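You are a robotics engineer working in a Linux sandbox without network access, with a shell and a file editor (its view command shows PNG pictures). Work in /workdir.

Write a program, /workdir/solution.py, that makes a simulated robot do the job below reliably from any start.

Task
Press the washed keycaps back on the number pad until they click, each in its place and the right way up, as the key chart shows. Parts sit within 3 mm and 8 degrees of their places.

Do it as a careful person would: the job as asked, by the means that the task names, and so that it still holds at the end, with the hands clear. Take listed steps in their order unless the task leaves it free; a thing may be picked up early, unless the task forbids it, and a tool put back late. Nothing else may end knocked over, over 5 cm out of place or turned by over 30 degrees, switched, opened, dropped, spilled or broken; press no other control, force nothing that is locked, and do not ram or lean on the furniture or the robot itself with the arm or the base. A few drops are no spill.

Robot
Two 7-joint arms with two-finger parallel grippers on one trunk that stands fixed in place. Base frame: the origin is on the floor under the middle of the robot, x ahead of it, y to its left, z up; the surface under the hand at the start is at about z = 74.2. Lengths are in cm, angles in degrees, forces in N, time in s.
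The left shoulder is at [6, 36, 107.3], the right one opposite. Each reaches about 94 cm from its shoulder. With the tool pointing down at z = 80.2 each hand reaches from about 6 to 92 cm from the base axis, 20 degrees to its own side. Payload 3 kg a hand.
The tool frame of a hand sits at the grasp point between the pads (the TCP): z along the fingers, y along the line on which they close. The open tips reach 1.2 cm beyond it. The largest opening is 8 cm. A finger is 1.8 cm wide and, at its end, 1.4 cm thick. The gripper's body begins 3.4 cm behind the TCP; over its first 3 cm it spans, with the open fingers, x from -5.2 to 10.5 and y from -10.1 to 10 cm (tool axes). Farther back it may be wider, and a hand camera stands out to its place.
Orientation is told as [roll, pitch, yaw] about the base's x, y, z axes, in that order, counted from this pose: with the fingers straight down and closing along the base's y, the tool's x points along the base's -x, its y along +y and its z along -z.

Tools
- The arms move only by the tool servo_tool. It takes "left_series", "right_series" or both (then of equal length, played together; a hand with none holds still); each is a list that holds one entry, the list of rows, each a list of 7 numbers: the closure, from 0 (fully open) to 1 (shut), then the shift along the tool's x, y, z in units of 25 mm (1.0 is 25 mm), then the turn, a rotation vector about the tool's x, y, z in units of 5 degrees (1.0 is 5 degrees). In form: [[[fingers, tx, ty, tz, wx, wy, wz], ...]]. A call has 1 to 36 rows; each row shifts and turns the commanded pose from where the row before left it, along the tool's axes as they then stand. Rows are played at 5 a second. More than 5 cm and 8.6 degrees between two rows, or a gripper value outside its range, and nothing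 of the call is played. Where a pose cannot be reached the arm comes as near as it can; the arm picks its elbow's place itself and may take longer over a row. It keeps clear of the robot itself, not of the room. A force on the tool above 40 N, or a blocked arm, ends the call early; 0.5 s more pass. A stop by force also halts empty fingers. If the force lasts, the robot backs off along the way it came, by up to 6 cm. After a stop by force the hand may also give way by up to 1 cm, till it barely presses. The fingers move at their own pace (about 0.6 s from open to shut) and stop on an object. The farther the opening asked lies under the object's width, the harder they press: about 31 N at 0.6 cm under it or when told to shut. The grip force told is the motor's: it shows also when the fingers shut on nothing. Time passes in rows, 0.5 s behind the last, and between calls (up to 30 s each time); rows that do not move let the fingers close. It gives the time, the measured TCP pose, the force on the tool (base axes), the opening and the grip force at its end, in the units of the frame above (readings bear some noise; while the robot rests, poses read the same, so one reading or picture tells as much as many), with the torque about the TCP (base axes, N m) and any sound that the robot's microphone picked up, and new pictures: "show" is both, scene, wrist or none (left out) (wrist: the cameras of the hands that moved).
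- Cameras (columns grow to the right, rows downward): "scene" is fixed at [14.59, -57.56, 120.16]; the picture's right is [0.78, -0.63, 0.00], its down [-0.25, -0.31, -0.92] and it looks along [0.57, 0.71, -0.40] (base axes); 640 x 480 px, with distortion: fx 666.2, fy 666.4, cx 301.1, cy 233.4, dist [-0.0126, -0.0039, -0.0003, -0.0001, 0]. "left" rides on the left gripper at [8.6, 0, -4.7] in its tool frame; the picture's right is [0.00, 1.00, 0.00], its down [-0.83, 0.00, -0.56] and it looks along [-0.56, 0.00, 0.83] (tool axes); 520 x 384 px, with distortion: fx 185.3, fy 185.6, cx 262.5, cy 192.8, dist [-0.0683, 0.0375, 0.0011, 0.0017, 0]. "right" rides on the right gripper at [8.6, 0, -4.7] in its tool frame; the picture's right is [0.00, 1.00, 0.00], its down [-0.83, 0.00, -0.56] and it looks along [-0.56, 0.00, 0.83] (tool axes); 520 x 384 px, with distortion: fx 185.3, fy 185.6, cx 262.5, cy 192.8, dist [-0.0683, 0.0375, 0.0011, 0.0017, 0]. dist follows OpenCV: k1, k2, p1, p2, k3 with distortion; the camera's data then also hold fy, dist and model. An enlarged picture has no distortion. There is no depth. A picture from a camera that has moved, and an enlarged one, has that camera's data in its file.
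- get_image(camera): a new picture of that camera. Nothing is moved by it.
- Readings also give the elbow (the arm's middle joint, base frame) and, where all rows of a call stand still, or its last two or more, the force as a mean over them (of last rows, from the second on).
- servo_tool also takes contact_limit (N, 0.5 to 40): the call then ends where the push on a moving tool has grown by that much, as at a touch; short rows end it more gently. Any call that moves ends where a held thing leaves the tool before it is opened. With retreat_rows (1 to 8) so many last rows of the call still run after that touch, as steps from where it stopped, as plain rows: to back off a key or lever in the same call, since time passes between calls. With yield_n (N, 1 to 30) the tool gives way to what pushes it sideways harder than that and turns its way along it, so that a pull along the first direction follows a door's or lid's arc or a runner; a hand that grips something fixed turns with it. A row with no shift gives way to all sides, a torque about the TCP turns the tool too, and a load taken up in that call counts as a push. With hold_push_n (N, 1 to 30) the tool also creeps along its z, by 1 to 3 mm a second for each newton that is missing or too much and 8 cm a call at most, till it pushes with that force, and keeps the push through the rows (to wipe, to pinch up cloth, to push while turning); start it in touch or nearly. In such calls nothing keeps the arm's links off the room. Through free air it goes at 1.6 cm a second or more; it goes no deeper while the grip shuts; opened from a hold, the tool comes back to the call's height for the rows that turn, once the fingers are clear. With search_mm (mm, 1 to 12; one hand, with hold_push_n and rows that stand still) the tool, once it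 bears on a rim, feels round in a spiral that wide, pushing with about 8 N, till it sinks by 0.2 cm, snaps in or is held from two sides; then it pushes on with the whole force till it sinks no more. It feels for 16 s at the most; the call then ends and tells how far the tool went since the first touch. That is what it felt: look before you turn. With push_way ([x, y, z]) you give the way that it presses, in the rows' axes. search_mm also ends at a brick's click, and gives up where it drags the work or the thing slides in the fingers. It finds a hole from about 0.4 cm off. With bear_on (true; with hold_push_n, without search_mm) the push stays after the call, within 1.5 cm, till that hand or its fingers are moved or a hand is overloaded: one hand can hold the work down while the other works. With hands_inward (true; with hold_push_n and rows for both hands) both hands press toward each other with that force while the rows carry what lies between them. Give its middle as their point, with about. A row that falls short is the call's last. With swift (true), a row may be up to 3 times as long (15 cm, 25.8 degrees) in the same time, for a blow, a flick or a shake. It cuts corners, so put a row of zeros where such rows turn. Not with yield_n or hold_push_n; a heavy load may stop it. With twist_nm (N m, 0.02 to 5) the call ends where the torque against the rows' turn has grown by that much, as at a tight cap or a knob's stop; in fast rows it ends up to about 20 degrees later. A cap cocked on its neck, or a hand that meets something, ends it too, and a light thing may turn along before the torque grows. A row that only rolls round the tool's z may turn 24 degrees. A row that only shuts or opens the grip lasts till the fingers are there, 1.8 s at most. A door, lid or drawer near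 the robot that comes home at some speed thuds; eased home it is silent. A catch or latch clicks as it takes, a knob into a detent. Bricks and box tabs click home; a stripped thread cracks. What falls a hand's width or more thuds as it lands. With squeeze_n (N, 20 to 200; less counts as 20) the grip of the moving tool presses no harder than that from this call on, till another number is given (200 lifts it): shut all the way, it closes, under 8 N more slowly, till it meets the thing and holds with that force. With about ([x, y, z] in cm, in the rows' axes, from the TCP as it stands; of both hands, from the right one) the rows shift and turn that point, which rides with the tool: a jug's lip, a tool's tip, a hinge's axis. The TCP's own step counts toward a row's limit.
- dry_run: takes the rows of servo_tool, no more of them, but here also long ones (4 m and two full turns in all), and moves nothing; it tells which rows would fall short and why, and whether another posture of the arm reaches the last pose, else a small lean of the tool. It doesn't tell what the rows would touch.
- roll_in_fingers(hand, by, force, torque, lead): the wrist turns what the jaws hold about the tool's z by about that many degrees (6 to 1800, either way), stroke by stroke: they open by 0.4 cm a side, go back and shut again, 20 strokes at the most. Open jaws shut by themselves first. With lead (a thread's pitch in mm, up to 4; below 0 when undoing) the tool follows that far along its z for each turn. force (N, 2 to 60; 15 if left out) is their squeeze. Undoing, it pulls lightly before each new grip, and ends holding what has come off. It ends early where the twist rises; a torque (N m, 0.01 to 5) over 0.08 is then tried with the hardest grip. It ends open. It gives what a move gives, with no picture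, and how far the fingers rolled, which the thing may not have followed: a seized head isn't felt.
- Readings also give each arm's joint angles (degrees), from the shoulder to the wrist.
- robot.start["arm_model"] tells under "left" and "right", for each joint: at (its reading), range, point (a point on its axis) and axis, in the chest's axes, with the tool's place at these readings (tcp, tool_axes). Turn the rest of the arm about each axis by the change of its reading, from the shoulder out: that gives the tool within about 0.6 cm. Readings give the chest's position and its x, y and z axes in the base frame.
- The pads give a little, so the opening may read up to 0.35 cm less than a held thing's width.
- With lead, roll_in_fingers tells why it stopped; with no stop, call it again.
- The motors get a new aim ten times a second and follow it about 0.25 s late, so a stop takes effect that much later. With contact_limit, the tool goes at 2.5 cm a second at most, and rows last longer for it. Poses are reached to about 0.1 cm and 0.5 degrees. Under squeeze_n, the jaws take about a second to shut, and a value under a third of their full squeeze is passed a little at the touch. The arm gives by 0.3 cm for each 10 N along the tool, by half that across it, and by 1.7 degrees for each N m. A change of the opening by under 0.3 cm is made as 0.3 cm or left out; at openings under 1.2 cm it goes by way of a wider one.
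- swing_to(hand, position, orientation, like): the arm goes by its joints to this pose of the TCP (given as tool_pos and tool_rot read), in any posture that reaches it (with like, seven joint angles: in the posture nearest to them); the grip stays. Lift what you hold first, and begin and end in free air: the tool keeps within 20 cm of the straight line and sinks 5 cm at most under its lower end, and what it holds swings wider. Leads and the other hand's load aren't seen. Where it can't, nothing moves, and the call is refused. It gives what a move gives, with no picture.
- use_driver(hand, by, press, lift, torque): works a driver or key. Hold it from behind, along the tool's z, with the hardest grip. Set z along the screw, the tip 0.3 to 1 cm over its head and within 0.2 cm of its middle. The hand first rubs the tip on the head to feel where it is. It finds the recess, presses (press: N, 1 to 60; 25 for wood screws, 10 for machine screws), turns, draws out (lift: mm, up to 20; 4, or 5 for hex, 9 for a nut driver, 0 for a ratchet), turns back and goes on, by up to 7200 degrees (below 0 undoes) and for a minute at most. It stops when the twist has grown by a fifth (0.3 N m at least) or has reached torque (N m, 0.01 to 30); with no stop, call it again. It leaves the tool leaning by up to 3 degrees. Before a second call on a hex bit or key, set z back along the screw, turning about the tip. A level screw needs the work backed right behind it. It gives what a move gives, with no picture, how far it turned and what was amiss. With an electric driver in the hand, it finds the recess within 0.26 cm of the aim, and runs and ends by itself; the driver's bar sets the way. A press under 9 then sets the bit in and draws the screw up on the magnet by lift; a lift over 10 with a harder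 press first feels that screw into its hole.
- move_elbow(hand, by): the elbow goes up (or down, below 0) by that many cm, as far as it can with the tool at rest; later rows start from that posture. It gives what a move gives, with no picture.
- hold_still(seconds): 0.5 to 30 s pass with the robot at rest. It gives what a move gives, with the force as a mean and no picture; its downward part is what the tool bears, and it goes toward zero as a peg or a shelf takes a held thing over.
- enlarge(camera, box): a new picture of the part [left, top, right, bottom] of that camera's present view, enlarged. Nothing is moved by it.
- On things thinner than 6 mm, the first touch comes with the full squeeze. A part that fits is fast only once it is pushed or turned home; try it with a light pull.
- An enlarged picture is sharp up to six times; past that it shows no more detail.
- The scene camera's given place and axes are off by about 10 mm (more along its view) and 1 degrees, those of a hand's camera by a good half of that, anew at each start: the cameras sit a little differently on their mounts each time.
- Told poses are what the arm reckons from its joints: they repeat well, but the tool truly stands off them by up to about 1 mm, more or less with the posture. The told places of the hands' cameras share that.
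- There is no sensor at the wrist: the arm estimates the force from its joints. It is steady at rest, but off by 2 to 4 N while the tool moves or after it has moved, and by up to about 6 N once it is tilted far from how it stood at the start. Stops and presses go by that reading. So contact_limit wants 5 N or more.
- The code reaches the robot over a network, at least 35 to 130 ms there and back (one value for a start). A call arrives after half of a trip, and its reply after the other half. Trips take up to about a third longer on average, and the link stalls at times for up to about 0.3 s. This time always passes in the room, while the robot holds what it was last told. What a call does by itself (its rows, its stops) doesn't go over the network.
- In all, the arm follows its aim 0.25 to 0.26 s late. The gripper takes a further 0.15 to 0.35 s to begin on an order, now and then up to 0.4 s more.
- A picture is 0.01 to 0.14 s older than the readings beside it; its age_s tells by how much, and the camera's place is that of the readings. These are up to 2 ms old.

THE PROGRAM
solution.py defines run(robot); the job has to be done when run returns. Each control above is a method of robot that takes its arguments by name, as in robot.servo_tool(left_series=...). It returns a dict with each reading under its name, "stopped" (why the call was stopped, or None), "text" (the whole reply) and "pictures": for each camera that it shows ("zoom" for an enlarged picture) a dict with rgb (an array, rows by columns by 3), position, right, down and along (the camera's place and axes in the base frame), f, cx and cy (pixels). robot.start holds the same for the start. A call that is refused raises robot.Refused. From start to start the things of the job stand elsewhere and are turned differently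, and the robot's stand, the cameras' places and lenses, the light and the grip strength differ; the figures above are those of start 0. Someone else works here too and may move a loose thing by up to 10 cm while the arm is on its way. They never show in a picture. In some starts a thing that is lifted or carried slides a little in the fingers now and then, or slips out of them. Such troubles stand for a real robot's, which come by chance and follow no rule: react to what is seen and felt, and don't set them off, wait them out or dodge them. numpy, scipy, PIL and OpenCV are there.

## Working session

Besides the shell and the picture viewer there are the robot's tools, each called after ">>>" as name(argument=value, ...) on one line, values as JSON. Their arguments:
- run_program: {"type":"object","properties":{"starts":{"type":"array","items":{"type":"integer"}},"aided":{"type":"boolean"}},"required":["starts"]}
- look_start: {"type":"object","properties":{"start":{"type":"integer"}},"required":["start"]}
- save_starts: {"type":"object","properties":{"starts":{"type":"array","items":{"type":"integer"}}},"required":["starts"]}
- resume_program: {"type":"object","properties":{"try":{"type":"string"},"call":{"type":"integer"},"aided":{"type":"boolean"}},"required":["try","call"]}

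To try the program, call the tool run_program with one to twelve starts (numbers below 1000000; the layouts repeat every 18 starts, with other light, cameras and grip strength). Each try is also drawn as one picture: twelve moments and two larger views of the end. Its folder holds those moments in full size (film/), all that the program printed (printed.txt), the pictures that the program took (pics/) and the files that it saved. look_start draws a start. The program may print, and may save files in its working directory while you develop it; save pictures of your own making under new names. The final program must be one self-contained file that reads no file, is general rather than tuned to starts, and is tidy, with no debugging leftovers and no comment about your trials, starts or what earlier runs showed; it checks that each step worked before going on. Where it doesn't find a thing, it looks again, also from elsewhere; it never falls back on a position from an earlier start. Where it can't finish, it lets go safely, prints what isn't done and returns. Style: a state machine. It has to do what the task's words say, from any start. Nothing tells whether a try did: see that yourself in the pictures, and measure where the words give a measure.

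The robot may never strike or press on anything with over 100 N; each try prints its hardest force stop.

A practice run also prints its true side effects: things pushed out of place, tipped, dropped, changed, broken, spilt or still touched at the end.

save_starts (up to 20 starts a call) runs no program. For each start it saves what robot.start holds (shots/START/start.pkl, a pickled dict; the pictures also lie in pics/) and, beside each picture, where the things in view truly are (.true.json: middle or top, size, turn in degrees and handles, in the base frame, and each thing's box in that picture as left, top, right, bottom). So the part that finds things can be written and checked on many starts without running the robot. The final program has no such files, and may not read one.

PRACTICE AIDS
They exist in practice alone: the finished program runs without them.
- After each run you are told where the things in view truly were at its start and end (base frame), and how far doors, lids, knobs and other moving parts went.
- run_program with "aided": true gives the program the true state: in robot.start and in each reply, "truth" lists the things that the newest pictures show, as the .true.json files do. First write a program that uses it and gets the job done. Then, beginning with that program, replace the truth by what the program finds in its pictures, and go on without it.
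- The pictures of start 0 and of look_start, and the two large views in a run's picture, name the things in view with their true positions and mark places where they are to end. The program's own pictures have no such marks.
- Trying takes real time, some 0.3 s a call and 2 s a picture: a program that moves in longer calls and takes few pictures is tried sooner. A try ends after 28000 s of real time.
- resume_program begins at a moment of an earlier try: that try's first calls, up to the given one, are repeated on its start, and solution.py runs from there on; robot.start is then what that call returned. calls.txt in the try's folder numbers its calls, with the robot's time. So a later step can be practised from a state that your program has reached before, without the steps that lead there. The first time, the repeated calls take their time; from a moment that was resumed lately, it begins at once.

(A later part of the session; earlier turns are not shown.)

```bash
cd /workdir && ls && wc -l src/*.py && cat mk.sh && cat src/a_head.py src/b_geometry.py
```

```text
base.py
blob1.py
cal1.py
ch1.py
ch2.py
ch3.py
chk1.py
chk2.py
cls1.py
dbg.py
dev.py
e1.py
e2.py
e3.py
e4.py
ed.py
exp_common.py
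g2.pkl
geo1.py
geo2.py
geo3.py
hold1.py
hold2.py
hold3.py
ins1.py
ins2.py
lay.pkl
lay1.py
leg1.py
legends_gray.pkl
lg.sh
lk.py
lk2.py
m1.py
mk.sh
mont.py
mounts0.pkl
pics
plan1.py
plan2.py
res.py
rs.sh
runs
seat1.py
shape1.py
shape2.py
shots
show.sh
sl1.py
sm.sh
solution.py
sr1.py
sr2.py
sr3.py
src
src_v1
st1.py
start0
t1.py
t2.py
t3.py
tab.py
truth.pkl
v
vw.py
x0.npy
x1.py
x2.py
x3.py
x4.py
x5.py
   85 src/a_head.py
   56 src/a_legends.py
  106 src/b_geometry.py
  218 src/c_view.py
  180 src/d_caps.py
   88 src/d_find.py
  112 src/e_stray.py
  330 src/f_arm.py
  170 src/g_plan.py
  541 src/h_job.py
 1886 total
# usage: mk.sh [experiment.py] -> solution.py with debugging; mk.sh final -> clean
if [ "$1" = final ]; then cat src/*.py | grep -v '#DBG$' > solution.py; else cat src/*.py dbg.py $1 > solution.py; fi
python3 -c "import ast;ast.parse(open('solution.py').read())" && wc -l solution.py
"""Press the loose keycaps back onto the number pad.

Lengths are in cm, angles in degrees. The axes of the pad and of a cap: x toward
the top of the legend, y to its left, z up. The pad's origin is the middle of its
key grid, level with the red sliders; a cap's origin is the middle of its rim.
A hand pose is (x, y, z, roll, pitch, yaw), with the yaw unwrapped.
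"""
import base64
import copy
import itertools
import zlib
from collections import Counter, deque, namedtuple

import cv2
import numpy as np
from scipy import ndimage
from scipy.spatial.transform import Rotation

# The key chart: row and column of the middle of each key.
CHART = {
    "numlock": (0, 0), "slash": (0, 1), "star": (0, 2), "minus": (0, 3),
    "seven": (1, 0), "eight": (1, 1), "nine": (1, 2), "plus": (1.5, 3),
    "four": (2, 0), "five": (2, 1), "six": (2, 2),
    "one": (3, 0), "two": (3, 1), "three": (3, 2), "enter": (3.5, 3),
    "zero": (4, 0.5), "point": (4, 2),
}
FITTED = "numlock"
KEYS = [key for key in CHART if key != FITTED]
# In this order all but the last three have room for the fingers beside them.
ORDER = ["zero", "point", "star", "three", "six", "four", "enter", "minus",
         "slash", "one", "five", "nine", "seven", "plus", "two", "eight"]
PITCH = 1.905
SLOT = {key: np.array([(2 - row) * PITCH, (1.5 - column) * PITCH, 0.0])
        for key, (row, column) in CHART.items()}

# Shapes of the parts.
CAP_HEIGHT, TOP_INSET, CAP_CORNER = 1.25, 0.23, 0.125
CAP_HALF = {key: np.array([0.9, 0.9]) for key in CHART}
CAP_HALF.update(plus=np.array([1.852, 0.9]), enter=np.array([1.852, 0.9]),
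                zero=np.array([0.9, 1.852]))
CAP_PROFILE = ((0, 0), (0.5, 0), (1.19, 0.18), (CAP_HEIGHT, TOP_INSET))  # height and inset
LEGEND_HEIGHT = 1.27
CAP_WALL, SOCKET_HALF, SOCKET_DEPTH = 0.15, 0.295, 0.09
SEAT, UNSNAPPED = -0.065, 0.1  # the rim of a seated cap, and of one that only rests on its stem
GRIP_HEIGHT = 0.18  # of the fingers' ends over a cap's rim
SLIDER_HALF = 0.364
STEM_HALF, STEM_HEIGHT = 0.21, 0.38
PAD_BOX = ((-5.65, 6.85), (-4.75, 4.75), (-2.0, CAP_HEIGHT))
STEM_BOX = ((-STEM_HALF, STEM_HALF), (-STEM_HALF, STEM_HALF), (0, STEM_HEIGHT))
SPOT_BOX = ((-1.5, 1.5), (-1.5, 1.5), (0, 1.8))
SLIDER_HEIGHT = 2.02  # over the mat
BOARD_LEAN, BOARD_PITCH, BOARD_GRID_MIDDLE = 30.0, 4.7, 13.0
STAND = ((0, -15, 0), (0, 15, 0), (20, -15, 0), (20, 15, 0), (16, -15, 27), (16, 15, 27))
TABLE = 74.2  # about; measured anew at the pad

# The robot, in the tool's axes.
TIP, FINGER_HALF, FINGER_THICK, FULL_OPENING = 1.2, 0.9, 1.4, 8.0
HAND_BOXES = (((-3.3, 3.3), (-10.3, 10.3), (-11.0, -3.4)),  # gripper
              ((3.3, 10.8), (-2.2, 2.2), (-9.0, -3.0)),  # camera
              ((-5.0, 5.0), (-5.0, 5.0), (-26.0, -11.0)))  # wrist
UPPER_ARM, FOREARM, WRIST_OFFSET, WRIST_TO_TCP = 32.65, 39.25, 8.8, 20.7
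FOREARM_KINK = 12.1  # of its axis, down from the line through elbow and wrist
MOST_INWARD_LEAN, LEAST_WRIST_BEND = 30.0, 6.0
PITCHES = range(-20, 51, 5)  # at which the hand can work on the table
ROW_UNITS = np.array([2.5, 2.5, 2.5, 5.0, 5.0, 5.0])
MOST_ROWS, MOST_ZOOM = 36, 6
SPARE_REACH, SPARE_GAP = 0.5, 0.6
CRUISE_HEIGHT, CARRY_HEIGHT = 6.6, 4.0  # over the table: of the TCP, and of a cap in the fingers
# How far a way keeps toward the shoulder and higher up, and how much of the hand's lean it keeps there.
DETOURS = ((0, 0, 1), (5, 1, 1), (5, 1, 0.5), (10, 3, 0), (10, 3, 0.5), (10, 3, 1), (16, 3, 0), (16, 3, 0.5),
           (16, 3, 1), (24, 6, 0), (24, 6, 1))

LOOK_LIFT = 4.8  # of the hand over a cap that it looks at
SLACK = 0.7  # of the open fingers around a cap
HOVER, LOW_RELEASE = 2.0, 0.8  # of a cap's rim over the sliders
LEAST_HOLD = 0.8  # of the opening with a cap in the fingers
TOUCH, MOST_PRESS = 8.0, 30.0  # N
SIDE_GIVE = 0.04  # cm for each N

EDGE_NOISE = 0.8  # pixels
FACE_NOISE = 0.15  # of its contrast
LEAST_MATCH, FAIR_MATCH = 0.9, 0.8  # to tell a legend from the others, and to follow a known one
LEAST_MET = 60  # points of the pad that a picture has to bear out
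LEAST_BACKING = 0.13  # by all views, of a cap that lies any way up
STRAY_HEIGHTS = (1.0, 2.9, 4.2)  # of such a cap's face: on the table, on the stems and on the keys


# ---------------------------------------------------------------- geometry

FINGERS_DOWN = np.diag([-1.0, 1.0, -1.0])


def frame(position=(0, 0, 0), rotation=np.eye(3)):
    matrix = np.eye(4)
    matrix[:3, :3], matrix[:3, 3] = rotation, position
    return matrix


def euler(roll, pitch, yaw):
    return Rotation.from_euler("xyz", [roll, pitch, yaw], degrees=True).as_matrix()


def level(position, yaw):
    return frame(position, euler(0, 0, yaw))


def upright(place):
    return level(place[:3, 3], heading(place[:, 0]))


def nudge(change):
    """The frame for a shift and a rotation vector."""
    return frame(change[:3], Rotation.from_rotvec(change[3:], degrees=True).as_matrix())


def difference(first, second):
    """The nudge that takes the first frame to the second, in the axes of the first."""
    step = inverse(first) @ second
    return np.r_[step[:3, 3], Rotation.from_matrix(step[:3, :3]).as_rotvec(degrees=True)]


def inverse(matrix):
    return frame(-matrix[:3, 3] @ matrix[:3, :3], matrix[:3, :3].T)


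def apply(matrix, points):
    return np.asarray(points, float) @ matrix[:3, :3].T + matrix[:3, 3]


def tool_frame(pose):
    return frame(pose[:3], euler(*pose[3:]) @ FINGERS_DOWN)


def tool_pose(matrix, near_yaw):
    angles = Rotation.from_matrix(matrix[:3, :3] @ FINGERS_DOWN).as_euler("xyz", degrees=True)
    return np.r_[matrix[:3, 3], angles[:2], near_yaw + wrap(angles[2] - near_yaw)]


def wrap(angle):
    return (angle + 180.0) % 360.0 - 180.0


def heading(vector):
    return np.degrees(np.arctan2(vector[1], vector[0]))


def direction(angle):
    return np.array([np.cos(np.radians(angle)), np.sin(np.radians(angle)), 0.0])


def tilt_of(matrix):
    return np.degrees(np.arccos(np.clip(matrix[2, 2], -1, 1)))


def apart(first, second):
    """Distance seen from above."""
    return float(np.hypot(first[0] - second[0], first[1] - second[1]))


def triangulate(eyes, points):
    """The point nearest to the lines of sight; along them it stays near the points."""
    rays = np.subtract(points, eyes)
    rays /= np.linalg.norm(rays, axis=1)[:, None]
    across = 1.01 * np.eye(3) - rays[:, :, None] * rays[:, None]
    return np.linalg.solve(across.sum(axis=0), np.einsum("kij,kj->i", across, points))


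def middle_of(cap):
    return apply(cap, [0, 0, CAP_HEIGHT / 2])


def resting(key):
    """A cap on its stem before it is pressed, in the pad's axes."""
    return frame(SLOT[key] + [0, 0, UNSNAPPED])


def corners(box):
    return np.array(list(itertools.product(*box)), float)


def cap_vertices(key):
    points = []
    for height, inset in CAP_PROFILE:
        for quarter in range(4):
            middle = np.sign(direction(45 + 90 * quarter)[:2]) * (CAP_HALF[key] - inset - CAP_CORNER)
            for angle in (0, 30, 60, 90):
                points.append([*(middle + CAP_CORNER * direction(90 * quarter + angle)[:2]), height])
    return np.array(points)


CAP_SHAPE = {key: cap_vertices(key) for key in CHART}
```

```bash
cd /workdir && cat src/h_job.py
```

```text
# ---------------------------------------------------------------- the job

# Distance, angle off the tool's z, pitch and yaw.
CALIBRATION_VIEWS = ((16, 34, 0, 0), (14, 5, 0, 0), (15, 25, 0, 75), (13, 45, 0, 75), (14, 20, 20, 0),
                     (15, 25, 0, -75), (13, 45, 0, -75), (14, 30, -20, 0), (22, 40, -25, 0))
SWEEP = ((58, 22), (82, 24), (82, -22), (58, -20), (58, 0), (84, 0), (76, 44), (76, -42), (44, 30), (44, -30))
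PAD_QUARTERS = ((-2.8, -2.3, 0), (-2.8, 2.3, 0), (3.2, -2.3, 0), (3.2, 2.3, 0))
# How far the pad may be from where it was last, and how far to look for its edges: after a way, and after a step.
AFTER_WAY = ([0.1, 0.1, 0.1, 0.1, 0.1, 0.2], (0.15, 0.1, 0.06, 0.04, 0.03))
AFTER_STEP = ([0.04, 0.04, 0.04, 0.03, 0.03, 0.07], (0.06, 0.04, 0.03))
MOST_TRIES = 12


class Job:
    """The state machine: each state is a method that returns the next one, or None at the end."""

    def __init__(self, robot):
        self.robot = robot
        self.arms = [Arm(robot, side) for side in ("left", "right")]
        self.arm = self.arms[0]  # the one at work; the other is parked
        self.room = Room()
        self.plan = None
        self.held = None  # the cap's frame in the tool's axes
        self.lost_at = None  # where to begin a search
        self.tries = Counter()

    def run(self):
        state = self.find_pad
        state = getattr(self, DBG.get('first', 'find_pad'))  #DBG
        while state is not None:
            snapshot(self, state)  #DBG
            try:
                state = state()
                if self.held is not None and not self.arm.holds():
                    state = self.dropped
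            except (self.robot.Refused, np.linalg.LinAlgError) as error:
                print(f"The step '{state.__name__}' failed: {error}")
                note('!! error', state.__name__, error)  #DBG
                state = None if state == self.finish else self.recover

    def may(self, most, *what):
        """Count one more try at something; tells whether it is allowed."""
        self.tries[what] += 1
        return self.tries[what] <= most

    # ---- moving

    def way_to(self, arm, pose):
        """A free way that the arm can follow, or None."""
        height = CRUISE_HEIGHT
        if self.held is not None:
            load = np.vstack([apply(self.held, CAP_SHAPE[self.plan.key]), finger_ends(arm.opening)])
            height = CARRY_HEIGHT + max(-apply(tool_frame([0, 0, 0, *lean, 0]), load)[:, 2].min()
                                        for lean in (arm.aim[3:5], pose[3:5], (0, 0)))
        return next(filter(arm.can_follow, self.room.routes(arm, pose, height)), None)

    def park(self, arm):
        """Take an empty hand aside, and straighten out its arm."""
        pose = np.array([60, 50 * arm.outward, 93, 0, 0, 0], float)
        way = self.way_to(arm, pose)
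        back = np.r_[-10 * direction(heading(arm.aim[:3] - arm.shoulder)), 0, 0, 0]
        arm.move(*way or [raised(arm.aim, 6), raised(arm.aim, 15) + back], opening=FULL_OPENING, rest=1)
        if way is None or arm.twisted:
            arm.untwist(pose)

    def go(self, arm, pose, opening=None):
        """Bring a hand to a pose by a free way; tells whether it is there."""
        if pose is None:
            return False
        if arm is not self.arm:
            if not any(self.room.routes(arm, pose)):
                return False
            self.park(self.arm)
            self.arm = arm
        if arm.twisted and self.held is None:
            self.park(arm)
        way = self.way_to(arm, pose)
        if way is None:
            note('  no way', arm.side, arm.aim, pose)  #DBG
            return False
        stopped = arm.move(*way, opening=opening, rest=4)
        if stopped or np.abs(arm.pose - pose).max() > 1: note('  go', arm.side, pose, arm.pose - pose, stopped)  #DBG
        if arm.twisted or abs(pose[4]) > 26: note('  posture', arm.side, pose, arm.readings[arm.side + "_joint angles"])  #DBG
        return not stopped and np.linalg.norm(arm.pose[:3] - pose[:3]) < 1

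    def visit(self, target, distance, angle, facing=None):
        """Bring a camera to look at a place, facing this way or away from its shoulder; tells whether one could."""
        for arm in sorted(self.arms, key=lambda arm: apart(arm.shoulder, target) - 4 * (arm is self.arm)):
            yaw = 0 if facing is None else facing - heading(target - arm.shoulder)
            if self.go(arm, self.room.viewpoint(arm, target, distance, angle, 0, yaw), FULL_OPENING):
                return True
        return False

    def let_go(self):
        self.arm.move(opening=self.arm.opening + SLACK, rest=4)
        self.held = None
        self.arm.lift(LOOK_LIFT)

    # ---- looking at the table

    def missing(self):
        return [key for key in ORDER if key not in self.room.seated and key not in self.room.loose]

    def read_at(self, place, likely=None):
        """Read the cap at a place on the table and note where it lies; returns its key or None."""
        room = self.room
        view = self.arm.look(box_around(place, 2.6))
        around, spread = level(place, 0), [0.3, 0.3, 0.3, 3, 3, 5]
        key = None
        if likely is not None:
            key, cap = read_cap(view, [likely], upright(room.loose[likely]), 1.0, spread, range(-16, 17, 8))
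        if key is None:
            key, cap = read_cap(view, sorted(set(KEYS) - room.seated), around, 1.5, spread)
        note('  read', key, place, truth_error(key, cap))  #DBG
        room.loose = {other: at for other, at in room.loose.items() if apart(at[:, 3], place) > 1.2}
        if key is not None:
            room.found(key, cap)
        return key

    def scan(self, target, facing=None):
        """Look over the table around a place and read the caps that are new there."""
        if not self.visit(np.r_[target[:2], self.room.table], 27, 20, facing):
            return
        room, view = self.room, self.arm.look()
        view.hide(apply(room.pad, corners(PAD_BOX)), 1)
        view.hide(apply(room.stand, STAND))
        eye = view.pose[:3, 3]
        for spot in loose_spots(view, room.table):
            slant = apart(spot, eye) / (eye[2] - room.table)
            if slant > 1.6 or any(apart(spot, middle_of(cap)) < 1.2 for cap in room.loose.values()):
                continue
            if slant > 1.1 or self.read_at(spot) is None:
                room.spots = [spot] + [other for other in room.spots if apart(spot, other) > 2]

    def examine_spots(self):
        """Read the unread things from close by, and from another side if need be."""
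        for spot in list(self.room.spots):
            if self.missing() and self.may(1, "spot", *np.round(spot[:2] / 2)):
                for facing in (None, 70, -70):
                    if self.visit(spot, 14, 20, facing) and self.read_at(spot):
                        break

    def close_views(self, target, angle, facings):
        views = [self.arm.look(box_around(target - [0, 0, CAP_HEIGHT / 2], 4))
                 for facing in facings if self.visit(target, 16, angle, facing)]
        for view in views:
            hide_known(view, self.room.known_caps())
        return views

    def locate(self, place):
        """Look at a place from all around for a missing cap that lies any way up, and note how it lies."""
        room = self.room
        by_pad = box_gaps(np.r_[place[:2], room.pad[2, 3]][None], room.pad, PAD_BOX)[0] < 3
        heights = room.table + np.array(STRAY_HEIGHTS if by_pad else STRAY_HEIGHTS[:1])
        target = np.r_[place[:2], np.median(heights)]
        views = self.close_views(target, 15, [None]) + self.close_views(target, 50, range(-144, 145, 72))
        guesses = []
        for height in heights:
            guesses += [each for each in stray_guesses(views, self.missing(), height) if room.has_room(each.cap, 1)][:6]
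        fits = rank_strays(views, guesses, room)
        note('  located', target, len(views), [(round(b, 2), s.side, truth_error(s.key, s.cap)) for b, s in fits[:3]])  #DBG
        if not fits or fits[0][0] < LEAST_BACKING / 2:
            return
        best = fits[0][1]
        facing = heading(-best.side * best.cap[:3, 2])
        views += self.close_views(middle_of(best.cap), 50, (facing - 35, facing + 35))
        fits = rank_strays(views, [stray for _, stray in fits[:6]], room)
        note('  found', len(views), [(round(b, 2), s.side, truth_error(s.key, s.cap)) for b, s in fits[:3]])  #DBG
        if fits and fits[0][0] > LEAST_BACKING:
            room.found(fits[0][1].key, fits[0][1].cap)

    # ---- looking at the pad

    def look_at_slot(self, key):
        """A picture of the keys around a slot, and of the cap in the hand."""
        box = np.clip(SLOT[key] + corners([(-4, 4), (-4, 4), (0, 1.2)]), [-4.7, -3.8, 0], [4.7, 3.8, 2])
        points = apply(self.arm.pad, box)
        return self.arm.look(points if self.held is None else np.vstack([points, self.around_held()]))

    def around_held(self):
        return apply(self.arm.tool @ self.held, CAP_SHAPE[self.plan.key] * 1.3)

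    def follow_pad(self, view, spread, reaches, without=None):
        """Put right the working arm's idea of the pad from a picture; tells whether it showed enough."""
        empty = [key for key in KEYS if key not in self.room.seated and key != without]
        pad, met = fit_pad(view, self.arm.pad, spread, self.room.seated, empty, reaches)
        note('  pad', met, difference(self.arm.pad, pad))  #DBG
        if met >= LEAST_MET:
            self.arm.pad = pad
        return met >= LEAST_MET

    def pad_view(self, key):
        """A picture of the keys around a slot, with the camera's frame in the pad's axes."""
        view = self.look_at_slot(key)
        self.follow_pad(view, *AFTER_WAY, without=key)
        view.pose = inverse(self.arm.pad) @ view.pose
        return view

    def pad_views(self, key):
        target = apply(self.room.pad, SLOT[key] + [0, 0, CAP_HEIGHT])
        return [self.pad_view(key) for facing in (-75, 0, 75) if self.visit(target, 15, 35, facing)]

    def measure_hold(self, view):
        """Find how the cap sits in the fingers and rule it out of the picture; tells whether it was made out.

        The camera can't tell a shift toward it from one upward. The fingers let the cap ride up or slide
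        down, so its place and its lean along their width are kept as they were on the table.
        """
        key, expected = self.plan.key, self.arm.tool @ self.held
        spread = [0, 0.1, 0.2, 3, 0, 2] if abs(self.held[1, 1]) > 0.7 else [0.1, 0, 0.2, 0, 3, 2]
        fits = [fit_legend([view], key, expected @ frame([0, 0, rise]), spread, (0.3, 0.2, 0.15, 0.1, 0.05, 0.03))
                for rise in (-0.15, 0, 0.15)]
        cap, match = fit_legend([view], key, max(fits, key=lambda fit: fit[1])[0], spread)
        note('  hold', round(match, 2), difference(expected, cap), tool_pose(inverse(cap) @ self.arm.tool, 90))  #DBG
        if match > FAIR_MATCH:
            self.held = inverse(self.arm.tool) @ cap
            view.hide(apply(cap, CAP_SHAPE[key]))
        return match > FAIR_MATCH

    # ---- states: getting to know the table

    def find_pad(self):
        for arm in self.arms:
            self.park(arm)
        for arm, y in zip(self.arms[::-1] * 2, (-5, 5, -28, 28)):
            if not self.go(arm, np.array([50, y, 97, 0, -25, 0])):
                continue
            wide = arm.look()
            place = spot_pad(wide)[1]
            met, pad = match_grid(arm.look(box_around(place - [0, 0, 0.6], 7)), place[2], np.arange(-60, 61, 3))
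            if met >= 10:
                pad = upright(pad)
                stand, match = find_chart([wide], pad)
                note('  pad', met, pad[:3, 3], heading(pad[:, 0]), 'chart', stand[:3, 3], heading(stand[:, 0]), match)  #DBG
                if match > 0.5:
                    self.room.pad, self.room.stand = pad, stand
                    return self.calibrate
        print("The pad and its chart weren't found.")
        return self.finish

    def calibrate(self):
        """Find how each camera sits on its hand, from pictures of the pad."""
        room, wide = self.room, []
        for arm in sorted(self.arms, key=lambda arm: -apart(arm.shoulder, room.pad[:, 3])):
            views, sights = [], []
            for sight in CALIBRATION_VIEWS:
                if self.go(arm, room.viewpoint(arm, room.pad[:3, 3], *sight)):
                    view = arm.look(apply(room.pad, corners([(-5.5, 5.5), (-4.5, 4.5), (0, 0)])))
                    met, pad = match_grid(view, room.pad[2, 3], heading(room.pad[:, 0]) + np.arange(-6, 7, 3))
                    if met >= 8:
                        views.append(view)
                        sights.append(pad)
            mount, pad, share = fit_mount(views, sights) if len(views) >= 3 else (None, None, 0)
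            note('  mount', arm.side, len(views), round(share, 2), mount is not None and (difference(np.eye(4), mount), pad[:3, 3], heading(pad[:, 0])))  #DBG
            if share < 0.5:
                print(f"The {arm.side} camera didn't get a good enough look at the pad.")
                return self.find_pad if self.may(2, "calibrate") else self.finish
            arm.mount, arm.pad, room.pad, room.table = mount, pad, pad, pad[2, 3] - SLIDER_HEIGHT
            if self.go(arm, np.array([52, pad[1, 3] + 6 * arm.outward, 97, 0, -25, 0])):
                wide.append(arm.look())
        stand, match = find_chart(wide, room.pad) if wide else (None, 0)
        note('  chart', stand[:3, 3], heading(stand[:, 0]), match)  #DBG
        if match > 0.5:
            room.stand = stand
        self.lost_at = room.pad[:3, 3]
        return self.survey

    def survey(self):
        """Look the table over until all caps are known."""
        for count, target in enumerate(SWEEP):
            if count >= 4:
                self.examine_spots()
            if self.missing():
                self.scan(np.array(target))
        note('  missing', self.missing(), 'spots', self.room.spots)  #DBG
        return self.choose

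    # ---- states: one cap

    def choose(self):
        """Pick the next cap: first any that lies astray, last any that no plain grip can reach."""
        room = self.room
        keys = [key for key in ORDER if key in room.loose and self.tries[key,] < MOST_TRIES]
        astray = [key for key in keys if room.astray(key)]
        steps = sorted(itertools.product(astray, [(pinch_plan, self.reach), (press_plan, self.press)]),
                       key=lambda step: self.tries[step[0], step[1][0]] // 2)
        steps += [(key, way) for way in [(make_plan, self.approach), (pinch_plan, self.reach)]
                  for key in keys if key not in astray]
        for key, (planner, state) in steps:
            self.plan = planner(room, self.arms, key, self.tries[key, planner])
            if self.plan is not None:
                note('==', key, planner.__name__, self.plan.arm.side, self.plan.grip is not None and tool_pose(room.loose[key] @ self.plan.grip if key in astray else self.plan.grip, 90), self.plan.rests and self.plan.rests[0][:2, 3])  #DBG
                self.tries.update([(key,), (key, planner)])
                return state
        return self.search if self.missing() and self.may(2, "search") else self.review

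    def approach(self):
        """See that the cap still lies there, from right above it and from over the grip."""
        key, arm, grip, _ = self.plan
        room, eyes, tops = self.room, [], []
        for back, lift in ((7, 6), (0, LOOK_LIFT)):
            cap = upright(room.loose[key])
            pose = raised(arm.pose_for(cap @ grip), lift)
            pose[:3] += back * direction(pose[5])
            if back and not (room.allows(arm, pose) and any(room.routes(arm, pose))):
                continue
            if not self.go(arm, pose, grip_width(key, grip) + SLACK):
                return self.choose
            if self.read_at(cap[:3, 3], key) != key:
                return self.lose(cap[:3, 3])
            eyes.append(arm.eye)
            tops.append(apply(room.loose[key], [0, 0, CAP_HEIGHT]))
        if apart(tops[0], tops[-1]) > 0.3 or room.astray(key):
            return self.choose
        cap = room.loose[key] = upright(room.loose[key]) if tilt_of(room.loose[key]) < 2.5 else room.loose[key]
        cap[:3, 3] = triangulate(eyes, tops) - CAP_HEIGHT * cap[:3, 2]
        note('  both', len(tops), tops[0] - tops[-1], cap[:3, 3], round(tilt_of(cap), 1))  #DBG
        self.plan = self.plan._replace(grip=inverse(cap) @ upright(cap) @ grip)
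        return self.grasp if can_take(room, arm, key, upright(cap), grip, 0.3) else self.choose

    def reach(self):
        """Bring the hand over a cap that has just been located."""
        key, arm, grip, _ = self.plan
        pose = raised(arm.pose_for(self.room.loose[key] @ grip), LOOK_LIFT)
        return self.grasp if self.go(arm, pose, grip_width(key, grip) + SLACK) else self.choose

    def grasp(self):
        key, arm, grip, rests = self.plan
        cap = self.room.loose[key]
        pose = arm.pose_for(cap @ grip)
        stopped = arm.move(raised(pose, LOOK_LIFT)) or arm.feel_down(pose)
        note('  down', stopped, arm.pose - pose)  #DBG
        if stopped and arm.pose[2] > pose[2] + 0.15:
            arm.lift(LOOK_LIFT)
            return self.lose(cap[:3, 3])
        arm.move(opening=0, rest=4)
        self.held = pinched(inverse(cap) @ arm.tool)
        del self.room.loose[key]
        closed = arm.opening  #DBG
        arm.lift(3)
        note('  grip', closed, arm.opening, arm.readings['stopped'])  #DBG
        if not arm.holds():
            return self.dropped
        return self.carry if rests is None and self.measure_hold(arm.look(self.around_held())) else self.set_down

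    def set_down(self):
        """Put the cap on a free place of the table, as nearly upright as can be."""
        key, arm, _, rests = self.plan
        room, grip = self.room, inverse(self.held)
        for place in itertools.chain(rests or [], rest_frames(room, arm, key, self.held)):
            pose = arm.pose_for(place @ grip)
            lowest = apply(tool_frame(pose), finger_ends(arm.opening + SLACK))[:, 2].min()
            pose = raised(pose, max(0.08, room.table + 0.1 - lowest))
            if can_take(room, arm, key, place, grip, 0.3) and self.way_to(arm, raised(pose, 1.8)):
                break
        else:
            return self.finish
        if not self.go(arm, raised(pose, 1.8)):
            return self.set_down if self.may(MOST_TRIES, "set down") else self.finish
        arm.feel_down(pose)
        note('  set', pose, arm.readings['stopped'], arm.pose - pose, 'tilt', round(tilt_of(place)))  #DBG
        self.let_go()
        if rests is not None:
            del self.tries[key, make_plan], self.tries[key, pinch_plan]
        room.loose[key] = upright(place)
        return self.choose if self.read_at(place[:3, 3], key) == key else self.lose(middle_of(place))

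    def slot_pose(self, height):
        return self.arm.pose_for(self.arm.pad @ frame(SLOT[self.plan.key] + [0, 0, height]) @ inverse(self.held))

    def carry(self):
        """Bring the cap over its slot and look at both, from higher up too if little of the pad shows."""
        key, arm = self.plan[:2]
        for height in (HOVER, HOVER + 2.5):
            pose = self.slot_pose(height)
            if not (self.room.allows(arm, pose, leeway=0.3) and self.go(arm, pose)):
                return self.set_down
            view = self.look_at_slot(key)
            if not self.measure_hold(view):
                return self.set_down
            if self.follow_pad(view, *AFTER_WAY):
                return self.align
        return self.regain_pad

    def align(self):
        """Lower the cap until it is right over its stem."""
        key, arm = self.plan[:2]
        for attempt in range(8):
            height = release_height(self.room, key, inverse(self.held))
            pose = self.slot_pose(height)
            if height > 1.55 or not self.room.allows(arm, pose, leeway=0.3) or arm.ease_down(pose):
                break
            view = self.look_at_slot(key)
            if not self.measure_hold(view):
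                break
            self.follow_pad(view, *AFTER_STEP)
            miss = difference(arm.pad @ frame(SLOT[key] + [0, 0, height]), arm.tool @ self.held)
            note('  MISS', round(height, 2), miss)  #DBG
            if np.abs(miss[:2]).max() < 0.045 + 0.005 * attempt and abs(miss[2]) < 0.15 and np.abs(miss[3:]).max() < 2:
                return self.release
        arm.lift(3)
        return self.set_down

    def release(self):
        self.let_go()
        return self.inspect

    def inspect(self):
        """See that the cap lies straight on its stem."""
        key = self.plan.key
        lie, match = lie_in([self.pad_view(key)], key)
        note('  LIE', round(match, 2), lie)  #DBG
        self.tries[key, "press"] = 0
        return self.press if match > LEAST_MATCH and on_stem(lie) else self.scrutinise

    def press(self):
        """Press the cap with one finger until it snaps."""
        key, room = self.plan.key, self.room
        room.loose.pop(key, None)
        options = deque(sorted(press_poses(room, self.arms, key), key=lambda option: (
            option[0] is not self.arm, abs(option[1][5] - self.arm.aim[5]) // 45, apart(option[1], option[0].shoulder))))
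        options.rotate(-self.tries[key, "press"])
        self.tries[key, "press"] += 1
        for arm, pose in options:
            if self.go(arm, raised(pose, 1.2), FULL_OPENING):
                if arm.press(pose):
                    room.seated.add(key)
                break
        return self.choose if key in room.seated else self.scrutinise

    # ---- states: when something has gone wrong

    def scrutinise(self):
        """Look at a slot from three sides: its cap is home, or ready for a press, or awry, or gone."""
        key, room = self.plan.key, self.room
        views = self.pad_views(key)
        lie, match = lie_in(views, key) if len(views) > 1 else (None, 0)
        note('  scrutiny', len(views), round(match, 2), lie)  #DBG
        if match < FAIR_MATCH:
            return self.lose(apply(room.pad, SLOT[key]))
        if is_home(lie):
            room.seated.add(key)
        elif on_stem(lie) and self.tries[key, "press"] < 2:
            return self.press
        else:
            room.found(key, self.arm.pad @ resting(key) @ nudge(lie))
        return self.choose

    def dropped(self):
        note('  DROPPED', self.arm.pose, self.arm.readings['stopped'])  #DBG
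        place, self.held = self.arm.pose[:3], None
        self.arm.lift(LOOK_LIFT)
        return self.scrutinise if apart(place, apply(self.room.pad, SLOT[self.plan.key])) < 1.5 else self.lose(place)

    def lose(self, place):
        """Give up the place of the cap at work, and go to look for it there."""
        self.room.loose.pop(self.plan.key, None)
        self.lost_at = place
        return self.seek

    def seek(self):
        """Look over the table around where a cap was lost."""
        for facing in (None, 90, -90):
            if self.missing():
                self.scan(self.lost_at, facing)
            if any(apart(spot, self.lost_at) < 1.5 for spot in self.room.spots):
                break
        return self.search if self.missing() else self.choose

    def search(self):
        """Look closely wherever a cap may lie that isn't upright in the open."""
        room = self.room
        places = sorted([*room.spots, *apply(room.pad, PAD_QUARTERS)], key=lambda place: apart(place, self.lost_at))
        near = [spot for spot in room.spots if apart(spot, self.lost_at) < 8]
        done = []
        for place in [*near, self.lost_at, *places]:
            if self.missing() and all(apart(place, other) > 1.5 for other in done):
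                self.locate(place)
                done.append(place)
        return self.survey if self.missing() else self.choose

    def regain_pad(self):
        """Find the pad anew, by the legends on it or by its bare sliders."""
        room, arm = self.room, self.arm
        if not (self.may(4, "pad") and self.go(arm, room.viewpoint(arm, arm.pad[:3, 3], 24, 20))):
            return self.set_down
        empty = [key for key in KEYS if key not in room.seated]
        fits = [fit_pad(arm.look(apply(guess, corners(PAD_BOX))), guess, [0.3, 0.3, 0.05, 0.1, 0.1, 4],
                        room.seated, empty, (0.3, 0.2, 0.1, 0.06, 0.04))
                for guess in pad_guesses(arm.look(box_around(arm.pad[:3, 3], 13)), arm.pad, room.seated)]
        pad, met = max(fits, key=lambda fit: fit[1])
        note('  regained', [fit[1] for fit in fits], difference(arm.pad, pad))  #DBG
        if met < 2 * LEAST_MET:
            return self.set_down
        shift = pad @ inverse(arm.pad)
        for each in (room, *self.arms):
            each.pad = shift @ each.pad
        return self.carry

    def recover(self):
        """Go on after a step that broke off."""
        if self.lost_at is None or not self.may(3, "recover"):
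            return self.finish
        self.arm.lift(3)
        return self.choose if self.held is None else self.set_down

    # ---- states: the end

    def review(self):
        """See from three sides that every cap is home, and go back once to any that isn't."""
        room = self.room
        views = self.pad_views("five")
        for key in ORDER:
            if key in room.seated and len(views) > 1:
                lie, match = lie_in(views, key)
                note('  REV', key, round(match, 2), lie)  #DBG
                if not (match > FAIR_MATCH and is_home(lie)) and self.may(1, key, "review"):
                    note('  review doubts', key)  #DBG
                    self.plan = Plan(key, self.arm, None, None)
                    if match > FAIR_MATCH and on_stem(lie):
                        return self.press
                    room.seated.remove(key)
                    return self.scrutinise
        return self.finish

    def finish(self):
        """Let go of what is held, take the hands away and tell what is left."""
        left = [key for key in KEYS if key not in self.room.seated]
        print("Not pressed on: " + ", ".join(left) if left else "All keycaps are pressed on.")
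        if self.held is not None:
            self.arm.feel_down(raised(self.arm.aim, self.room.table + TIP - self.arm.aim[2]))
            self.let_go()
        self.arm.lift(3)
        self.park(self.arm)


def run(robot):
    robot = Tap(robot)  #DBG
    Job(robot).run()
```

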